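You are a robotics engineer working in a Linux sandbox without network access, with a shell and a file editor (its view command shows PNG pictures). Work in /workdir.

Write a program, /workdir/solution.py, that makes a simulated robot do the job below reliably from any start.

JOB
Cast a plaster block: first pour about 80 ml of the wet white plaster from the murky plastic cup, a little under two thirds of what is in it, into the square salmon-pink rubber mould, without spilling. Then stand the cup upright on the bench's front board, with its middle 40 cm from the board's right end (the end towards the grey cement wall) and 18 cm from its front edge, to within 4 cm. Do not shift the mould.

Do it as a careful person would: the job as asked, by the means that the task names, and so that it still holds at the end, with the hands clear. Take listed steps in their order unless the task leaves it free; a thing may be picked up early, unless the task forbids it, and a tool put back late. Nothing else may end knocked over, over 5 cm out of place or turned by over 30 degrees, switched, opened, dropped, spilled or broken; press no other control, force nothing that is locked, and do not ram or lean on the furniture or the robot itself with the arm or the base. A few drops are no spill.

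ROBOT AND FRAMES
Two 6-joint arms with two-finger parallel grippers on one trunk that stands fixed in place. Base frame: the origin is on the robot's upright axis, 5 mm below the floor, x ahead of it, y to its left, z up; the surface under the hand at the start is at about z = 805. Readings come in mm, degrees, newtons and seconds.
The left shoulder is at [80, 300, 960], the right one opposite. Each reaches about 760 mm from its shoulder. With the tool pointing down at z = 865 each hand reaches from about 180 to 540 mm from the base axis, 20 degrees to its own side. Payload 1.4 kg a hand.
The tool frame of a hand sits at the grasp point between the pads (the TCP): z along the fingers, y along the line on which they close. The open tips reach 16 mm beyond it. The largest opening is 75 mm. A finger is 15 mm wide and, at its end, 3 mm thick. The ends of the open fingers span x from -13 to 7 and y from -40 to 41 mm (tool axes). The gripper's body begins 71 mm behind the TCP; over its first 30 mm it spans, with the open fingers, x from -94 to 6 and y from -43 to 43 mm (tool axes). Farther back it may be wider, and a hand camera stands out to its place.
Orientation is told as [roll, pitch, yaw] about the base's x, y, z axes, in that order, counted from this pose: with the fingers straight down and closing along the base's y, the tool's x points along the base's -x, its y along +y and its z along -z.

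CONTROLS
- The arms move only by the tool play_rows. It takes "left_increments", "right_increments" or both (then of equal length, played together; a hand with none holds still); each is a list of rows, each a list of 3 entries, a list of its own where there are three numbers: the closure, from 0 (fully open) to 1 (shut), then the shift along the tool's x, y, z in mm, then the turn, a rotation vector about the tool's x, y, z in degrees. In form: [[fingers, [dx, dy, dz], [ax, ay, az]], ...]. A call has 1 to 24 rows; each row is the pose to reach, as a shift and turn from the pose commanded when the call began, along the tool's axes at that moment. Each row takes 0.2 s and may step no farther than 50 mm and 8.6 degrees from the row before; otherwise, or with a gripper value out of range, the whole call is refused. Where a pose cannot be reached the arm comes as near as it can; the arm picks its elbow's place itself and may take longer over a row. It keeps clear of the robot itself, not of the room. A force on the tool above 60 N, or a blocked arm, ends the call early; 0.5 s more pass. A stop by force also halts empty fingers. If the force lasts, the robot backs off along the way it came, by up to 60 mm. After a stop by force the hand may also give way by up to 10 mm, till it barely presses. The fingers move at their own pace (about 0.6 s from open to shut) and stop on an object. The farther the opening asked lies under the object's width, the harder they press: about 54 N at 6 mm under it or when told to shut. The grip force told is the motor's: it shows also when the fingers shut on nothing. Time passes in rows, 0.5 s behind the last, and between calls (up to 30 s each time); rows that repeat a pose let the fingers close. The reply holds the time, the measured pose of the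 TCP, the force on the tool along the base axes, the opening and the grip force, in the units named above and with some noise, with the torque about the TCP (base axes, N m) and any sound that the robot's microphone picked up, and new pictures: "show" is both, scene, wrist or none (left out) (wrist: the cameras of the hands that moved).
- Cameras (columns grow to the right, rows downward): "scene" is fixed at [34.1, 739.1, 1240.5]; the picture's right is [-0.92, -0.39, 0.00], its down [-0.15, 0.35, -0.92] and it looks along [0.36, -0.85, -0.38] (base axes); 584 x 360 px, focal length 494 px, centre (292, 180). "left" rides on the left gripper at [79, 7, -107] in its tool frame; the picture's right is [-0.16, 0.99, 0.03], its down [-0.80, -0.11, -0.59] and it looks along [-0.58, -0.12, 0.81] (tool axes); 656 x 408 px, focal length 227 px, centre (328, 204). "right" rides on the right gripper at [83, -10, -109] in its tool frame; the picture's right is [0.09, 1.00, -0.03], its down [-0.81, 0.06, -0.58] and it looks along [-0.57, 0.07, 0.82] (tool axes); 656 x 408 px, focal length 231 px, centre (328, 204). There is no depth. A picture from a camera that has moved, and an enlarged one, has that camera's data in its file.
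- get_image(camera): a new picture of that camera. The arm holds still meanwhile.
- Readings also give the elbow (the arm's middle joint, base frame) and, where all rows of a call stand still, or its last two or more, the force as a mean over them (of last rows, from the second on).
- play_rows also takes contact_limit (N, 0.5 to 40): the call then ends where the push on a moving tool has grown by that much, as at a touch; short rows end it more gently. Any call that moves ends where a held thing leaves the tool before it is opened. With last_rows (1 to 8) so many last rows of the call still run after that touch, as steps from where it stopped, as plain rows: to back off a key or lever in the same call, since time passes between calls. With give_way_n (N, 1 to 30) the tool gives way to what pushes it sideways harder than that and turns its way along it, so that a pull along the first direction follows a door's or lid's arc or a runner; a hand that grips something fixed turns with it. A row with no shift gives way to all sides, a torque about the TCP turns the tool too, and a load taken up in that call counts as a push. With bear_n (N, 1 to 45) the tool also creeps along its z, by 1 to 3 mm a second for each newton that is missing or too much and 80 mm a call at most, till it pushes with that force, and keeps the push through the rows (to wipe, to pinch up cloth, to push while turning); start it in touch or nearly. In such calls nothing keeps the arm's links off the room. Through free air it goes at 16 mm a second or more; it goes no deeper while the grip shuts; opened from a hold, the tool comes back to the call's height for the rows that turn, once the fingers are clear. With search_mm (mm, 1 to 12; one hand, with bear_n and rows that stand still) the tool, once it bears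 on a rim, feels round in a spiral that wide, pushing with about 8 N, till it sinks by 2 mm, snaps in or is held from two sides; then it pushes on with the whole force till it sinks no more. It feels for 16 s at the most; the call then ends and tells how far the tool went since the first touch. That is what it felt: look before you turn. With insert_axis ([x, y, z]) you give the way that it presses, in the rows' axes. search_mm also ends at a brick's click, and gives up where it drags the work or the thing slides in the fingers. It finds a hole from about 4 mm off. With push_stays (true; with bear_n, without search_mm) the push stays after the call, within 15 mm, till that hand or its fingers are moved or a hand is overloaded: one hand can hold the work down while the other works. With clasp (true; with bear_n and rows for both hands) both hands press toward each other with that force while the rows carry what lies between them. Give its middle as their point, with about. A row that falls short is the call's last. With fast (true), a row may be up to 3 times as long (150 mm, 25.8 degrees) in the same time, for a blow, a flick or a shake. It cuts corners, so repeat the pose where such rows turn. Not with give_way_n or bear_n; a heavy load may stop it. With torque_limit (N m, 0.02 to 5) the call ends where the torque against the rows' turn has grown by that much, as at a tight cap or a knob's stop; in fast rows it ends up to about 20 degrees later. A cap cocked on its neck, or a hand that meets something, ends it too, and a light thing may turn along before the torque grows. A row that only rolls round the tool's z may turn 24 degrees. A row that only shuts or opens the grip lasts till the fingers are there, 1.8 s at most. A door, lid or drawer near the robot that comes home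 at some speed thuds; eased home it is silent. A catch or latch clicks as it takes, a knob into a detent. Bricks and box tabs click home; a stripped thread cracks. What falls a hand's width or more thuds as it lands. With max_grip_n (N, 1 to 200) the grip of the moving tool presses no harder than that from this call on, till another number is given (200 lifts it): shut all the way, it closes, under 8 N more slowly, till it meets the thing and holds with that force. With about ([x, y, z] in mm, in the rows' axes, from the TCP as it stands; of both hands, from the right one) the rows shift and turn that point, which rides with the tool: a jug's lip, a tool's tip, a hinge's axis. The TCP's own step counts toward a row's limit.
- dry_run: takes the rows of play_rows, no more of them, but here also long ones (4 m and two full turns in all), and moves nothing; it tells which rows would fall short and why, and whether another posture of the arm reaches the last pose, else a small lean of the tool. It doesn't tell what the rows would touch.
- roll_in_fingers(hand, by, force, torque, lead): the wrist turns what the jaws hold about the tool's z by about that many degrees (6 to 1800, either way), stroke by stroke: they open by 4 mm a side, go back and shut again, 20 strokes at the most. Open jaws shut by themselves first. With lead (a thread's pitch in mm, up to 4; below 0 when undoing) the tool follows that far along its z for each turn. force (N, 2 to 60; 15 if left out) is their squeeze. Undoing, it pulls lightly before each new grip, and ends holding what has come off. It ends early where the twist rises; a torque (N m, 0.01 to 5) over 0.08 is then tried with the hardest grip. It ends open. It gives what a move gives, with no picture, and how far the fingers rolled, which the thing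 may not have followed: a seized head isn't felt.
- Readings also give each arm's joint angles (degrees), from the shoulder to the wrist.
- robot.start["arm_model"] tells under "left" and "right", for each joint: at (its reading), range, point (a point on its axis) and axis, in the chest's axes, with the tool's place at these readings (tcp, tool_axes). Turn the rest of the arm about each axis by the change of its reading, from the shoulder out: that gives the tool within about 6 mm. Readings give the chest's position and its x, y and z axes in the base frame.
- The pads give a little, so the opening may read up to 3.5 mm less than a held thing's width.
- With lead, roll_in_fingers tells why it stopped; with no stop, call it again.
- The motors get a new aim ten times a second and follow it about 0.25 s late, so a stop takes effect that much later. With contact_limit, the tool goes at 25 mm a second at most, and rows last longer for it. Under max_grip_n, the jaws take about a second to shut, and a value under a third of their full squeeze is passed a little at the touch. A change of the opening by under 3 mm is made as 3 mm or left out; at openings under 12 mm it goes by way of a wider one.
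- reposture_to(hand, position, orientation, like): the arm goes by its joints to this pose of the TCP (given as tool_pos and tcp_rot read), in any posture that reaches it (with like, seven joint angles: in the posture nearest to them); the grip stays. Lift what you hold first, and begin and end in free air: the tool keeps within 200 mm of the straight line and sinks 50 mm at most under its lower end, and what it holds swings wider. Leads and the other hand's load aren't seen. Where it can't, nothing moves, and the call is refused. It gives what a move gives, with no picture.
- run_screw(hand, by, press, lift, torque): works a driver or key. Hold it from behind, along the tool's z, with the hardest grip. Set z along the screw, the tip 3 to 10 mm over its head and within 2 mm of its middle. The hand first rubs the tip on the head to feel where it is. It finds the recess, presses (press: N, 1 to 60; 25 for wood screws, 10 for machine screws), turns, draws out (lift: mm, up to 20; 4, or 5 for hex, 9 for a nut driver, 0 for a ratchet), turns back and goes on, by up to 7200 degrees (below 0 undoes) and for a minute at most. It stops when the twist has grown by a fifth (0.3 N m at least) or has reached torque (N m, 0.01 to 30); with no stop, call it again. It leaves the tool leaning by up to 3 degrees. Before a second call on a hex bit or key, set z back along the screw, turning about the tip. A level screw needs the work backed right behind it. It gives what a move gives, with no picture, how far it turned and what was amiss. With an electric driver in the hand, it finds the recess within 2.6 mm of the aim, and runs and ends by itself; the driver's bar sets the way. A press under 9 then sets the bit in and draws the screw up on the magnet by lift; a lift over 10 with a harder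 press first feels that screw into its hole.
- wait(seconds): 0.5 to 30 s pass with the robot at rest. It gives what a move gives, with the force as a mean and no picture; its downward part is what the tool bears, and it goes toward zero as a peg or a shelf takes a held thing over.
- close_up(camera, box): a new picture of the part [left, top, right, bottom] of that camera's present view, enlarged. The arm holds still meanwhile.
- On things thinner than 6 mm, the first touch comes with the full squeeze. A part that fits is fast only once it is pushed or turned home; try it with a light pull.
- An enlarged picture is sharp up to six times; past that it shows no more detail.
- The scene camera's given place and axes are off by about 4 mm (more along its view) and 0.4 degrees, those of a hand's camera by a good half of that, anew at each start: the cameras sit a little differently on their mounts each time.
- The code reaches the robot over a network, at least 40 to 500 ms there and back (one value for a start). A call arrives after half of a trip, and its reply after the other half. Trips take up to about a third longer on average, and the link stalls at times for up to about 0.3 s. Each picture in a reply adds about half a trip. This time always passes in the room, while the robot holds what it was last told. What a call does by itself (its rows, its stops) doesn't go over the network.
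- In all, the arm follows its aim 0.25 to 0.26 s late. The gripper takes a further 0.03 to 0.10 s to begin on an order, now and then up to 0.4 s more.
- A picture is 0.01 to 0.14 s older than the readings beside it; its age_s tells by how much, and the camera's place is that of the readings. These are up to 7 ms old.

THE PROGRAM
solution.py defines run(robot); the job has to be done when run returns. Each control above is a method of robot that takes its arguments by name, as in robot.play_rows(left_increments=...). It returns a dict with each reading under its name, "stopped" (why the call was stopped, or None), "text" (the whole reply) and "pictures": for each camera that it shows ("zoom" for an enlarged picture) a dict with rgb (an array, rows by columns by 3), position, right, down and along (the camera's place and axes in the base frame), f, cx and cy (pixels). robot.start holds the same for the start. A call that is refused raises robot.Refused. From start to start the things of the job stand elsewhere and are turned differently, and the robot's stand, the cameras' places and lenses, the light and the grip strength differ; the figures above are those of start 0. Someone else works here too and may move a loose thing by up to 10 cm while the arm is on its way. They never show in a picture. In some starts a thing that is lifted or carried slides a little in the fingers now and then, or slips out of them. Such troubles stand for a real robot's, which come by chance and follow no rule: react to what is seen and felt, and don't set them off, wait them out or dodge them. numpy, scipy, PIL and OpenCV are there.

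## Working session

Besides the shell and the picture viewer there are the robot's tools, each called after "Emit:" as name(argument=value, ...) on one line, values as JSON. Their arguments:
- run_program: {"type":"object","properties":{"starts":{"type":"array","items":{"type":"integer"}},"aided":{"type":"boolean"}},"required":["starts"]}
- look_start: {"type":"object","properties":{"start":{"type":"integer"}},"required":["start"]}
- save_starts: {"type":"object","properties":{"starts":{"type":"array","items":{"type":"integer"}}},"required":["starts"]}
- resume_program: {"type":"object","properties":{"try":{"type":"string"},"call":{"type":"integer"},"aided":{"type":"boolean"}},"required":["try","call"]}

Start 0 reads:
clock: 0.0
left_tool_pos: [396.2, 297.1, 885.1]
left_tcp_rot: [-0.5, 0.1, -0.6]
left_contact_force: [0.1, 0.2, -0.7]
left_torque: [-0.01, -0.01, -0.04]
left_finger_gap: 75.0
left_grasp_force: 0.2
left_joint angles: [0.3, 26.7, 0.0, 93.3, 60.1, 89.5, -0.3]
left_elbow: [199.0, 299.0, 1196.1]
right_tool_pos: [397.8, -299.9, 884.4]
right_tcp_rot: [-0.4, -0.2, 0.5]
right_contact_force: [-1.4, 0.0, 0.5]
right_torque: [0.04, 0.0, 0.0]
right_finger_gap: 75.0
right_grasp_force: 0.1
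right_joint angles: [0.2, 26.7, 0.0, 93.4, 59.7, 90.4, -0.2]
right_elbow: [198.8, -299.0, 1196.0]
chest position: [0.1, 0.1, 960.0]
chest axes: [[1.0, 0.0, 0.0], [0.0, 1.0, 0.0], [0.0, 0.0, 1.0]]
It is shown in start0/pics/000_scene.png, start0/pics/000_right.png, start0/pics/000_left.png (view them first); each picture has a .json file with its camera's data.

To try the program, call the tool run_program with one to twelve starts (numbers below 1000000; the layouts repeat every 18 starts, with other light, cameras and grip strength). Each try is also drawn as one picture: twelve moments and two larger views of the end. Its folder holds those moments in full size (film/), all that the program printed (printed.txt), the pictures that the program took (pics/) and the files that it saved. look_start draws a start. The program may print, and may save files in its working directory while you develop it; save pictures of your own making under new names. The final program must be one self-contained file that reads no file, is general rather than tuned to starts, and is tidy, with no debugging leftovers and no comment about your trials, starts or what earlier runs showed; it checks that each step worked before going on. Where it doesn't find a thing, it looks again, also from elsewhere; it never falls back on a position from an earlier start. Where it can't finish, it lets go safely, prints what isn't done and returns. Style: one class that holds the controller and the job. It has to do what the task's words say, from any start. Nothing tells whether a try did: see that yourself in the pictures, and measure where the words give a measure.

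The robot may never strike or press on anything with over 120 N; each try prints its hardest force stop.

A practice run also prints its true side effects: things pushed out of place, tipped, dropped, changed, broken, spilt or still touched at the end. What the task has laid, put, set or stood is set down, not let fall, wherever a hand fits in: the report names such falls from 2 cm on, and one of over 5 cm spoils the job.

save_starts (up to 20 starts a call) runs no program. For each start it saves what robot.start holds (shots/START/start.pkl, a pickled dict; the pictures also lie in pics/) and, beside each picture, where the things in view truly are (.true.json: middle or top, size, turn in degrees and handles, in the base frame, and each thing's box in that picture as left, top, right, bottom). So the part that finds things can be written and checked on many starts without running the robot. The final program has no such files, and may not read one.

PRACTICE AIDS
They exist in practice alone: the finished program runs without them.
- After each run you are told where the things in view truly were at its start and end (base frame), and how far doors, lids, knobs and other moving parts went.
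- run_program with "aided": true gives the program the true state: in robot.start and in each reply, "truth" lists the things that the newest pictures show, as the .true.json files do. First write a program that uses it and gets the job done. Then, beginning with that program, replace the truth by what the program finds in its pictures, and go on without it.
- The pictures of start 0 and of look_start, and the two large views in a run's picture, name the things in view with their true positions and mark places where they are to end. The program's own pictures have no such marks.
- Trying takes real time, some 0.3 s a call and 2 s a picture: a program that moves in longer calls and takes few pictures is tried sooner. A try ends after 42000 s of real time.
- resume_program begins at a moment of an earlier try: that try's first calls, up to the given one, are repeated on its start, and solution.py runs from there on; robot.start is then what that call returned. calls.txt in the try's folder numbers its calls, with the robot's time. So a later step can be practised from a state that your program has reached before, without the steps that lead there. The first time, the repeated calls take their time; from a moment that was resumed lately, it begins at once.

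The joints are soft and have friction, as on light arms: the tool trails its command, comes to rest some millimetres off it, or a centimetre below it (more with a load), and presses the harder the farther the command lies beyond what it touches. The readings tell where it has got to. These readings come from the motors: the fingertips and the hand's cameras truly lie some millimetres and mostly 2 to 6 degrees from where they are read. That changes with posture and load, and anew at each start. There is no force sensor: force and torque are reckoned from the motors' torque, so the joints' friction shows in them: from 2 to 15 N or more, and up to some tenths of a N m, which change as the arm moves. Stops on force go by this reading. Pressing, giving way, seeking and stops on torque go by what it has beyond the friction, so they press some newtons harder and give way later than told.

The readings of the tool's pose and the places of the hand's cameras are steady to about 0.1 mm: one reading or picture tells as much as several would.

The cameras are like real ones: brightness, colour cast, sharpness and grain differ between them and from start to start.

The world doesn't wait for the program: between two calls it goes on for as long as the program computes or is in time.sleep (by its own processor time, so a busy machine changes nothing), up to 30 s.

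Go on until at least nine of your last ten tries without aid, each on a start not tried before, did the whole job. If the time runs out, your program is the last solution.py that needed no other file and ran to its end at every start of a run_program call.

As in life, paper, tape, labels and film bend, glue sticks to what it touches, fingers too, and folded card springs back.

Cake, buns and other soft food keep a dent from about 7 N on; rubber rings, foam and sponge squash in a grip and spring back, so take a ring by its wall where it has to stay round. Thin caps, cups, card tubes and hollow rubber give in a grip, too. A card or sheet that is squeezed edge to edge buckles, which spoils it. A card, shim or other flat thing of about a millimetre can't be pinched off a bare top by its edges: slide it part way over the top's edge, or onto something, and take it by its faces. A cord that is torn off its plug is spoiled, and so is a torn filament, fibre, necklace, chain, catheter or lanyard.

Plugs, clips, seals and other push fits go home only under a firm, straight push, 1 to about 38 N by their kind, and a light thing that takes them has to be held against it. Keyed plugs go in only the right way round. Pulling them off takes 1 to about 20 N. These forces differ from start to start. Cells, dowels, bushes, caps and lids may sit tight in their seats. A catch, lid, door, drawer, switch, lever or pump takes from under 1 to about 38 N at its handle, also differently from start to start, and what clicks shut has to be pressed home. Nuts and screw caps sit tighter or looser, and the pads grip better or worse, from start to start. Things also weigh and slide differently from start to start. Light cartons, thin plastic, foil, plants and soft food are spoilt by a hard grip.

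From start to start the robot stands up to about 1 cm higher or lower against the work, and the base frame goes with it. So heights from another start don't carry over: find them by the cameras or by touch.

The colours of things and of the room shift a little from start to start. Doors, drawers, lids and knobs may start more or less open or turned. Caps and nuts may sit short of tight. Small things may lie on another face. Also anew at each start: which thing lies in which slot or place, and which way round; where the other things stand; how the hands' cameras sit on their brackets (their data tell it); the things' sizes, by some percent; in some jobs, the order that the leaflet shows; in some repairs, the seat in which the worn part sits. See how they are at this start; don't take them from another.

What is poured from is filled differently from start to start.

```bash
cd /workdir; ls -laR . | head -50; for f in start0/pics/*.json; do echo $f; cat $f; echo; done; nproc; free -g; python3 -c "import cv2,scipy,numpy,sys;print(cv2.__version__,scipy.__version__,numpy.__version__,sys.version)"
```

```text
.:
total 16
drwxr-xr-x  4 agent agent 4096 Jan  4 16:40 .
drwxr-xr-x 22 root  root  4096 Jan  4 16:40 ..
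drwxr-xr-x  2 agent agent 4096 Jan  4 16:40 pics
drwxr-xr-x  3 agent agent 4096 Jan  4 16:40 start0

./pics:
total 8
drwxr-xr-x 2 agent agent 4096 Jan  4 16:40 .
drwxr-xr-x 4 agent agent 4096 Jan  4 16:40 ..

./start0:
total 12
drwxr-xr-x 3 agent agent 4096 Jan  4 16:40 .
drwxr-xr-x 4 agent agent 4096 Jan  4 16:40 ..
drwxr-xr-x 2 agent agent 4096 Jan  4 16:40 pics

./start0/pics:
total 1076
drwxr-xr-x 2 agent agent   4096 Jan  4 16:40 .
drwxr-xr-x 3 agent agent   4096 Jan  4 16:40 ..
-rw-r--r-- 1 agent agent    195 Jan  1  1970 000_left.json
-rw-r--r-- 1 agent agent 342898 Jan  1  1970 000_left.png
-rw-r--r-- 1 agent agent    194 Jan  1  1970 000_right.json
-rw-r--r-- 1 agent agent 379672 Jan  1  1970 000_right.png
-rw-r--r-- 1 agent agent    196 Jan  1  1970 000_scene.json
-rw-r--r-- 1 agent agent 354489 Jan  1  1970 000_scene.png
start0/pics/000_left.json
{"position": [318.0, 305.8, 991.6], "right": [0.171, 0.9844, -0.0427], "down": [0.7984, -0.113, 0.5914], "along": [0.5772, -0.1352, -0.8053], "f": 226.7, "cx": 328.0, "cy": 204.0, "age_s": 0.095}
start0/pics/000_right.json
{"position": [313.6, -309.6, 992.5], "right": [-0.0942, 0.9953, 0.0199], "down": [0.811, 0.0652, 0.5814], "along": [0.5774, 0.0709, -0.8134], "f": 230.6, "cx": 328.0, "cy": 204.0, "age_s": 0.09}
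start0/pics/000_scene.json
{"position": [34.1, 739.1, 1240.5], "right": [-0.9201, -0.3917, 0.0], "down": [-0.1506, 0.3538, -0.9231], "along": [0.3616, -0.8493, -0.3845], "f": 494.5, "cx": 292.0, "cy": 180.0, "age_s": 0.095}
2
               total        used        free      shared  buff/cache   available
Mem:               3           0           3           0           0           3
Swap:              0           0           0
4.12.0 1.16.1 2.3.5 3.13.15 (main, Aug  5 2026, 12:25:43) [GCC 15.3.0]
```

View /workdir/start0/pics/000_scene.png

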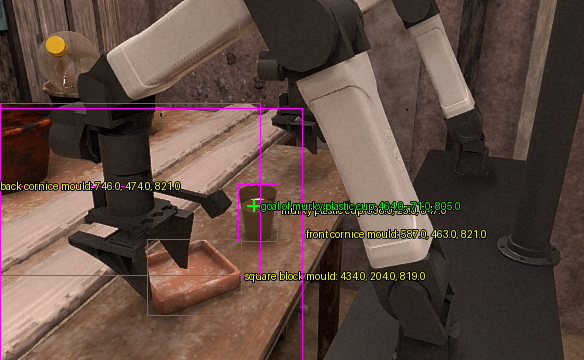

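View /workdir/start0/pics/000_right.png

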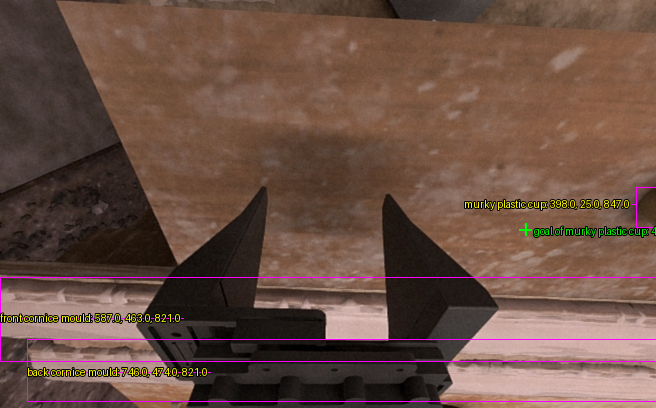

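View /workdir/start0/pics/000_left.png

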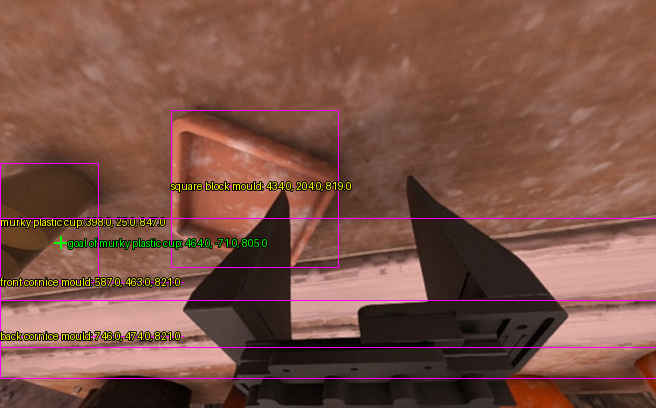

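Emit:
save_starts(starts=[0,1,2,3,4,5,6,7,8,9,10,11,12,13,14,15,16,17])

```text
shots/0: start.pkl, pics/000_scene.true.json, pics/000_right.true.json, pics/000_left.true.json
shots/1: start.pkl, pics/000_scene.true.json, pics/000_right.true.json, pics/000_left.true.json
shots/2: start.pkl, pics/000_scene.true.json, pics/000_right.true.json, pics/000_left.true.json
shots/3: start.pkl, pics/000_scene.true.json, pics/000_right.true.json, pics/000_left.true.json
shots/4: start.pkl, pics/000_scene.true.json, pics/000_right.true.json, pics/000_left.true.json
shots/5: start.pkl, pics/000_scene.true.json, pics/000_right.true.json, pics/000_left.true.json
shots/6: start.pkl, pics/000_scene.true.json, pics/000_right.true.json, pics/000_left.true.json
shots/7: start.pkl, pics/000_scene.true.json, pics/000_right.true.json, pics/000_left.true.json
shots/8: start.pkl, pics/000_scene.true.json, pics/000_right.true.json, pics/000_left.true.json
shots/9: start.pkl, pics/000_scene.true.json, pics/000_right.true.json, pics/000_left.true.json
shots/10: start.pkl, pics/000_scene.true.json, pics/000_right.true.json, pics/000_left.true.json
shots/11: start.pkl, pics/000_scene.true.json, pics/000_right.true.json, pics/000_left.true.json
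shots/12: start.pkl, pics/000_scene.true.json, pics/000_right.true.json, pics/000_left.true.json
shots/13: start.pkl, pics/000_scene.true.json, pics/000_right.true.json, pics/000_left.true.json
shots/14: start.pkl, pics/000_scene.true.json, pics/000_right.true.json, pics/000_left.true.json
shots/15: start.pkl, pics/000_scene.true.json, pics/000_right.true.json, pics/000_left.true.json
shots/16: start.pkl, pics/000_scene.true.json, pics/000_right.true.json, pics/000_left.true.json
shots/17: start.pkl, pics/000_scene.true.json, pics/000_right.true.json, pics/000_left.true.json
```

```bash
cd /workdir; ls shots/0/pics; cat shots/0/pics/*.true.json; python3 -c "
import pickle,pprint
d=pickle.load(open('shots/0/start.pkl','rb'))
for k,v in d.items():
    if k=='pictures':
        for c,p in v.items(): print(c,{a:(b if a!='rgb' else b.shape) for a,b in p.items()})
    else: print(k,':',end=' '); pprint.pprint(v,width=200)
"
```

```text
000_left.json
000_left.png
000_left.true.json
000_right.json
000_right.png
000_right.true.json
000_scene.json
000_scene.png
000_scene.true.json
{"time_s": 0.0, "things": [{"name": "murky plastic cup", "centre": [398.0, 25.0, 847.0], "size": [69.0, 67.0, 85.0], "yaw": 69.0, "tilt": 0, "foot_top_z": [805.0, 890.0], "box": [0, 163, 98, 280]}, {"name": "square block mould", "centre": [434.0, 204.0, 819.0], "size": [130.0, 130.0, 28.0], "yaw": 58.0, "tilt": 0, "foot_top_z": [805.0, 833.0], "box": [171, 110, 338, 267]}, {"name": "right of the front board", "top": [433.0, -204.0, 805.0], "size": [400.0, 240.0], "yaw": -86.0}, {"name": "front cornice mould", "centre": [587.0, 463.0, 821.0], "size": [2440.0, 117.0, 32.0], "yaw": -86.0, "tilt": 0, "foot_top_z": [805.0, 837.0], "box": [0, 218, 656, 347]}, {"name": "back cornice mould", "centre": [746.0,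 474.0, 821.0], "size": [2440.0, 117.0, 32.0], "yaw": -86.0, "tilt": 0, "foot_top_z": [805.0, 837.0], "box": [0, 300, 656, 378]}]}{"time_s": 0.0, "things": [{"name": "murky plastic cup", "centre": [398.0, 25.0, 847.0], "size": [69.0, 67.0, 85.0], "yaw": 69.0, "tilt": 0, "foot_top_z": [805.0, 890.0], "box": [636, 187, 656, 227]}, {"name": "square block mould", "centre": [434.0, 204.0, 819.0], "size": [130.0, 130.0, 28.0], "yaw": 58.0, "tilt": 0, "foot_top_z": [805.0, 833.0]}, {"name": "right of the front board", "top": [433.0, -204.0, 805.0], "size": [400.0, 240.0], "yaw": -86.0}, {"name": "front cornice mould", "centre": [587.0, 463.0, 821.0], "size": [2440.0, 117.0, 32.0], "yaw": -86.0, "tilt": 0, "foot_top_z": [805.0, 837.0], "box": [0, 277, 656, 361]}, {"name": "back cornice mould", "centre": [746.0, 474.0, 821.0], "size": [2440.0, 117.0, 32.0], "yaw": -86.0, "tilt": 0, "foot_top_z": [805.0, 837.0], "box": [27, 339, 656, 401]}]}{"time_s": 0.0, "things": [{"name": "murky plastic cup", "centre": [398.0, 25.0, 847.0], "size": [69.0, 67.0, 85.0], "yaw": 69.0, "tilt": 0, "foot_top_z": [805.0, 890.0], "box": [238, 184, 277, 241]}, {"name": "square block mould", "centre": [434.0, 204.0, 819.0], "size": [130.0, 130.0, 28.0], "yaw": 58.0, "tilt": 0, "foot_top_z": [805.0, 833.0], "box": [147, 239, 241, 315]}, {"name": "right of the front board", "top": [433.0, -204.0, 805.0], "size": [400.0, 240.0], "yaw": -86.0}, {"name": "front cornice mould", "centre": [587.0, 463.0, 821.0], "size": [2440.0, 117.0, 32.0], "yaw": -86.0, "tilt": 0, "foot_top_z": [805.0, 837.0], "box": [0, 108, 302, 360]}, {"name": "back cornice mould", "centre": [746.0, 474.0, 821.0], "size": [2440.0, 117.0, 32.0], "yaw": -86.0, "tilt": 0, "foot_top_z": [805.0, 837.0], "box": [0, 103, 260, 275]}]}stopped : None
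text : ('clock: 0.0\n'
 'left_tool_pos: [396.2, 297.1, 885.1]\n'
 'left_tcp_rot: [-0.5, 0.1, -0.6]\n'
 'left_contact_force: [0.1, 0.2, -0.7]\n'
 'left_torque: [-0.01, -0.01, -0.04]\n'
 'left_finger_gap: 75.0\n'
 'left_grasp_force: 0.2\n'
 'left_joint angles: [0.3, 26.7, 0.0, 93.3, 60.1, 89.5, -0.3]\n'
 'left_elbow: [199.0, 299.0, 1196.1]\n'
 'right_tool_pos: [397.8, -299.9, 884.4]\n'
 'right_tcp_rot: [-0.4, -0.2, 0.5]\n'
 'right_contact_force: [-1.4, 0.0, 0.5]\n'
 'right_torque: [0.04, 0.0, 0.0]\n'
 'right_finger_gap: 75.0\n'
 'right_grasp_force: 0.1\n'
 'right_joint angles: [0.2, 26.7, 0.0, 93.4, 59.7, 90.4, -0.2]\n'
 'right_elbow: [198.8, -299.0, 1196.0]\n'
 'chest position: [0.1, 0.1, 960.0]\n'
 'chest axes: [[1.0, 0.0, 0.0], [0.0, 1.0, 0.0], [0.0, 0.0, 1.0]]')
clock : 0.0
left_tool_pos : [396.2, 297.1, 885.1]
left_tcp_rot : [-0.5, 0.1, -0.6]
left_contact_force : [0.1, 0.2, -0.7]
left_torque : [-0.01, -0.01, -0.04]
left_finger_gap : 75.0
left_grasp_force : 0.2
left_joint angles : [0.3, 26.7, 0.0, 93.3, 60.1, 89.5, -0.3]
left_elbow : [199.0, 299.0, 1196.1]
right_tool_pos : [397.8, -299.9, 884.4]
right_tcp_rot : [-0.4, -0.2, 0.5]
right_contact_force : [-1.4, 0.0, 0.5]
right_torque : [0.04, 0.0, 0.0]
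right_finger_gap : 75.0
right_grasp_force : 0.1
right_joint angles : [0.2, 26.7, 0.0, 93.4, 59.7, 90.4, -0.2]
right_elbow : [198.8, -299.0, 1196.0]
chest position : [0.1, 0.1, 960.0]
chest axes : [[1.0, 0.0, 0.0], [0.0, 1.0, 0.0], [0.0, 0.0, 1.0]]
scene {'position': array([  34.1,  739.1, 1240.5]), 'right': array([-0.9201, -0.3917,  0.    ]), 'down': array([-0.1506,  0.3538, -0.9231]), 'along': array([ 0.3616, -0.8493, -0.3845]), 'f': 494.5, 'cx': 292.0, 'cy': 180.0, 'age_s': 0.095, 'rgb': (360, 584, 3)}
right {'position': array([ 313.6, -309.6,  992.5]), 'right': array([-0.0942,  0.9953,  0.0199]), 'down': array([0.811 , 0.0652, 0.5814]), 'along': array([ 0.5774,  0.0709, -0.8134]), 'f': 230.6, 'cx': 328.0, 'cy': 204.0, 'age_s': 0.09, 'rgb': (408, 656, 3)}
left {'position': array([318. , 305.8, 991.6]), 'right': array([ 0.171 ,  0.9844, -0.0427]), 'down': array([ 0.7984, -0.113 ,  0.5914]), 'along': array([ 0.5772, -0.1352, -0.8053]), 'f': 226.7, 'cx': 328.0, 'cy': 204.0, 'age_s': 0.095, 'rgb': (408, 656, 3)}
arm_model : {'left': {'at': [0.3, 26.69, 0.0, 93.32, 60.12, 89.54, -0.31],
          'axis': [[0.0, 0.0, -1.0], [0.0053, 1.0, 0.0], [0.0, 0.0, 0.0], [0.0053, 1.0, 0.0], [0.0053, 1.0, 0.0], [1.0, -0.0053, -0.0022], [0.0023, 0.008, 1.0]],
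          'point': [[60.0, 300.0, -40.9], [80.0, 299.9, 0.0], [80.0, 299.9, 0.0], [198.6, 299.2, 235.9], [440.7, 298.0, 165.3], [480.1, 297.8, 91.2], [440.5, 297.7, 56.0]],
          'range': [[-148.0, 173.0], [-88.0, 118.0], [0.0, 0.0], [2.0, 175.0], [-88.0, 88.0], [2.0, 178.0], [-118.0, 118.0]],
          'slides': [False, False, False, False, False, False, False],
          'tcp': [396.2, 297.1, -74.9],
          'tool_axes': [[-0.9999, 0.0107, 0.0022], [0.0107, 0.9999, -0.008], [-0.0023, -0.008, -1.0]]},
 'right': {'at': [0.24, 26.75, 0.0, 93.35, 59.71, 90.4, -0.23],
           'axis': [[0.0, 0.0, 1.0], [-0.0042, 1.0, 0.0], [0.0, 0.0, 0.0], [-0.0042, 1.0, 0.0], [-0.0042, 1.0, 0.0], [-1.0, -0.0042, -0.0033], [0.0033, -0.007, -1.0]],
           'point': [[60.0, -300.0, -40.9], [80.0, -299.9, 0.0], [80.0, -299.9, 0.0], [198.8, -299.4, 235.8], [440.9, -298.4, 164.8], [480.6, -298.2, 90.9], [441.2, -298.7, 55.5]],
           'range': [[-148.0, 173.0], [-88.0, 118.0], [0.0, 0.0], [2.0, 175.0], [-88.0, 88.0], [2.0, 178.0], [-118.0, 118.0]],
           'slides': [False, False, False, False, False, False, False],
           'tcp': [397.7, -299.9, -75.6],
           'tool_axes': [[-1.0, -0.0082, -0.0033], [-0.0081, 0.9999, -0.0071], [0.0033, -0.007, -1.0]]}}
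```

```bash
cd /workdir; python3 -c "
import json,pickle,cv2,numpy as np
for s in range(18):
    T={}
    for c in ['scene','left','right']:
        for t in json.load(open(f'shots/{s}/pics/000_{c}.true.json'))['things']: T[t['name']]=t
    d=pickle.load(open(f'shots/{s}/start.pkl','rb'))
    c=T.get('murky plastic cup');m=T.get('square block mould');b=T.get('right of the front board')
    print(s,'cup',c['centre'],c['size'],c['foot_top_z'],'mould',m['centre'],m['size'],m['yaw'],'board',b and (b['top'],b['yaw']),d['left_tool_pos'],d['right_tool_pos'],d['pictures']['scene']['position'],[k for k in T if 'mould' not in k and 'cup' not in k and 'board' not in k])
for cam in ['scene','left','right']:
  for h in range(2):
    ims=[pickle.load(open(f'shots/{s}/start.pkl','rb'))['pictures'][cam]['rgb'].copy() for s in range(9*h,9*h+9)]
    for i,im in enumerate(ims): cv2.putText(im,str(9*h+i),(5,25),0,0.8,(0,255,0),2)
    M=np.vstack([np.hstack(ims[i*3:i*3+3]) for i in range(3)])
    cv2.imwrite(f'/tmp/m_{cam}{h}.png',M[:,:,::-1])
"
```

```text
0 cup [398.0, 25.0, 847.0] [69.0, 67.0, 85.0] [805.0, 890.0] mould [434.0, 204.0, 819.0] [130.0, 130.0, 28.0] 58.0 board ([433.0, -204.0, 805.0], -86.0) [396.2, 297.1, 885.1] [397.8, -299.9, 884.4] [  34.1  739.1 1240.5] []
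1 cup [445.0, -17.0, 837.0] [69.0, 67.0, 85.0] [795.0, 880.0] mould [424.0, 237.0, 809.0] [130.0, 130.0, 28.0] -46.0 board ([476.0, -211.0, 795.0], -89.0) [241.3, 125.9, 1033.4] [395.7, -303.3, 884.1] [1118.7 -466.4 1326.6] []
2 cup [422.0, -48.0, 840.0] [69.0, 67.0, 85.0] [797.0, 882.0] mould [492.0, 201.0, 811.0] [130.0, 130.0, 28.0] -101.0 board ([413.0, -250.0, 797.0], -96.0) [395.6, 297.7, 887.6] [393.7, -302.5, 884.5] [1186.3   11.  1352.7] []
3 cup [362.0, 24.0, 840.0] [69.0, 67.0, 85.0] [798.0, 883.0] mould [493.0, 315.0, 812.0] [130.0, 130.0, 28.0] -96.0 board ([413.0, -226.0, 798.0], -93.0) [393.4, 300.6, 888.5] [396.2, -299.9, 884.4] [1085.4 -539.2 1205.6] []
4 cup [424.0, -27.0, 852.0] [69.0, 67.0, 85.0] [809.0, 894.0] mould [478.0, 215.0, 823.0] [130.0, 130.0, 28.0] -16.0 board ([409.0, -291.0, 809.0], -96.0) [397.8, 301.8, 885.9] [397.6, -300.8, 884.4] [ 836.6  689.5 1143.4] []
5 cup [473.0, 54.0, 844.0] [69.0, 67.0, 85.0] [802.0, 887.0] mould [389.0, 205.0, 816.0] [130.0, 130.0, 28.0] 3.0 board ([467.0, -182.0, 802.0], -87.0) [395.2, 302.4, 888.4] [395.9, -299.8, 884.3] [ 984.6  562.7 1221.3] []
6 cup [473.0, 148.0, 851.0] [69.0, 67.0, 85.0] [808.0, 893.0] mould [323.0, 284.0, 822.0] [130.0, 130.0, 28.0] 78.0 board ([437.0, -166.0, 808.0], -84.0) [395.7, 299.2, 886.8] [397.7, -303.9, 884.6] [1007.2  530.6 1291.7] []
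7 cup [415.0, -101.0, 838.0] [69.0, 67.0, 85.0] [795.0, 880.0] mould [464.0, 239.0, 809.0] [130.0, 130.0, 28.0] -175.0 board ([462.0, -279.0, 795.0], -90.0) [397.9, 300.7, 884.4] [396.6, -303.1, 884.3] [1230.1  -62.8 1353. ] []
8 cup [505.0, -52.0, 836.0] [69.0, 67.0, 85.0] [794.0, 879.0] mould [534.0, 203.0, 808.0] [130.0, 130.0, 28.0] -106.0 board ([471.0, -277.0, 794.0], -94.0) [239.2, 131.5, 1032.8] [243.6, -128.9, 1035.6] [ 961.2  590.5 1249.1] []
9 cup [464.0, 72.0, 840.0] [69.0, 67.0, 85.0] [797.0, 882.0] mould [456.0, 324.0, 811.0] [130.0, 130.0, 28.0] 10.0 board ([461.0, -196.0, 797.0], -88.0) [233.7, 141.0, 1034.5] [396.8, -302.7, 884.4] [ 903.6  691.5 1321.2] []
10 cup [404.0, 30.0, 850.0] [69.0, 67.0, 85.0] [808.0, 893.0] mould [346.0, 181.0, 822.0] [130.0, 130.0, 28.0] -125.0 board ([403.0, -223.0, 808.0], -89.0) [395.9, 297.6, 889.5] [396.8, -299.7, 884.6] [1131.4 -229.5 1344. ] []
11 cup [420.0, 118.0, 837.0] [69.0, 67.0, 85.0] [794.0, 880.0] mould [419.0, 274.0, 808.0] [130.0, 130.0, 28.0] 67.0 board ([445.0, -224.0, 794.0], -85.0) [292.1, 261.5, 1032.9] [397.7, -299.6, 884.5] [1151.6  328.6 1301. ] []
12 cup [424.0, 15.0, 834.0] [69.0, 67.0, 85.0] [791.0, 877.0] mould [362.0, 186.0, 805.0] [130.0, 130.0, 28.0] -33.0 board ([389.0, -239.0, 792.0], -94.0) [285.0, 174.8, 1030.3] [257.0, -94.2, 1030.1] [1008.7  410.1 1278. ] []
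13 cup [398.0, -75.0, 838.0] [69.0, 67.0, 85.0] [795.0, 880.0] mould [447.0, 176.0, 809.0] [130.0, 130.0, 28.0] 26.0 board ([467.0, -247.0, 795.0], -84.0) [246.7, 119.2, 1032.9] [396.8, -300.9, 884.1] [1037.4  391.4 1321.2] []
14 cup [376.0, 57.0, 851.0] [69.0, 67.0, 85.0] [809.0, 894.0] mould [385.0, 262.0, 823.0] [130.0, 130.0, 28.0] -131.0 board ([431.0, -193.0, 809.0], -84.0) [395.4, 300.5, 886.9] [396.8, -299.7, 884.4] [1163.4   96.9 1361.1] []
15 cup [454.0, 6.0, 837.0] [69.0, 67.0, 85.0] [795.0, 880.0] mould [427.0, 227.0, 809.0] [130.0, 130.0, 28.0] -72.0 board ([482.0, -196.0, 795.0], -83.0) [271.9, 195.5, 1033.3] [398.4, -299.4, 884.3] [ 819.5  674.1 1271.5] []
16 cup [428.0, 2.0, 844.0] [69.0, 67.0, 85.0] [802.0, 887.0] mould [446.0, 214.0, 816.0] [130.0, 130.0, 28.0] 151.0 board ([464.0, -195.0, 802.0], -85.0) [395.5, 297.6, 885.8] [396.4, -299.6, 884.2] [-553.1  709.8 1298.8] []
17 cup [418.0, 82.0, 840.0] [69.0, 67.0, 85.0] [797.0, 883.0] mould [382.0, 252.0, 811.0] [130.0, 130.0, 28.0] -84.0 board ([481.0, -197.0, 797.0], -85.0) [396.8, 299.8, 885.2] [397.5, -299.8, 884.3] [1040.2 -637.4 1160.4] []
```

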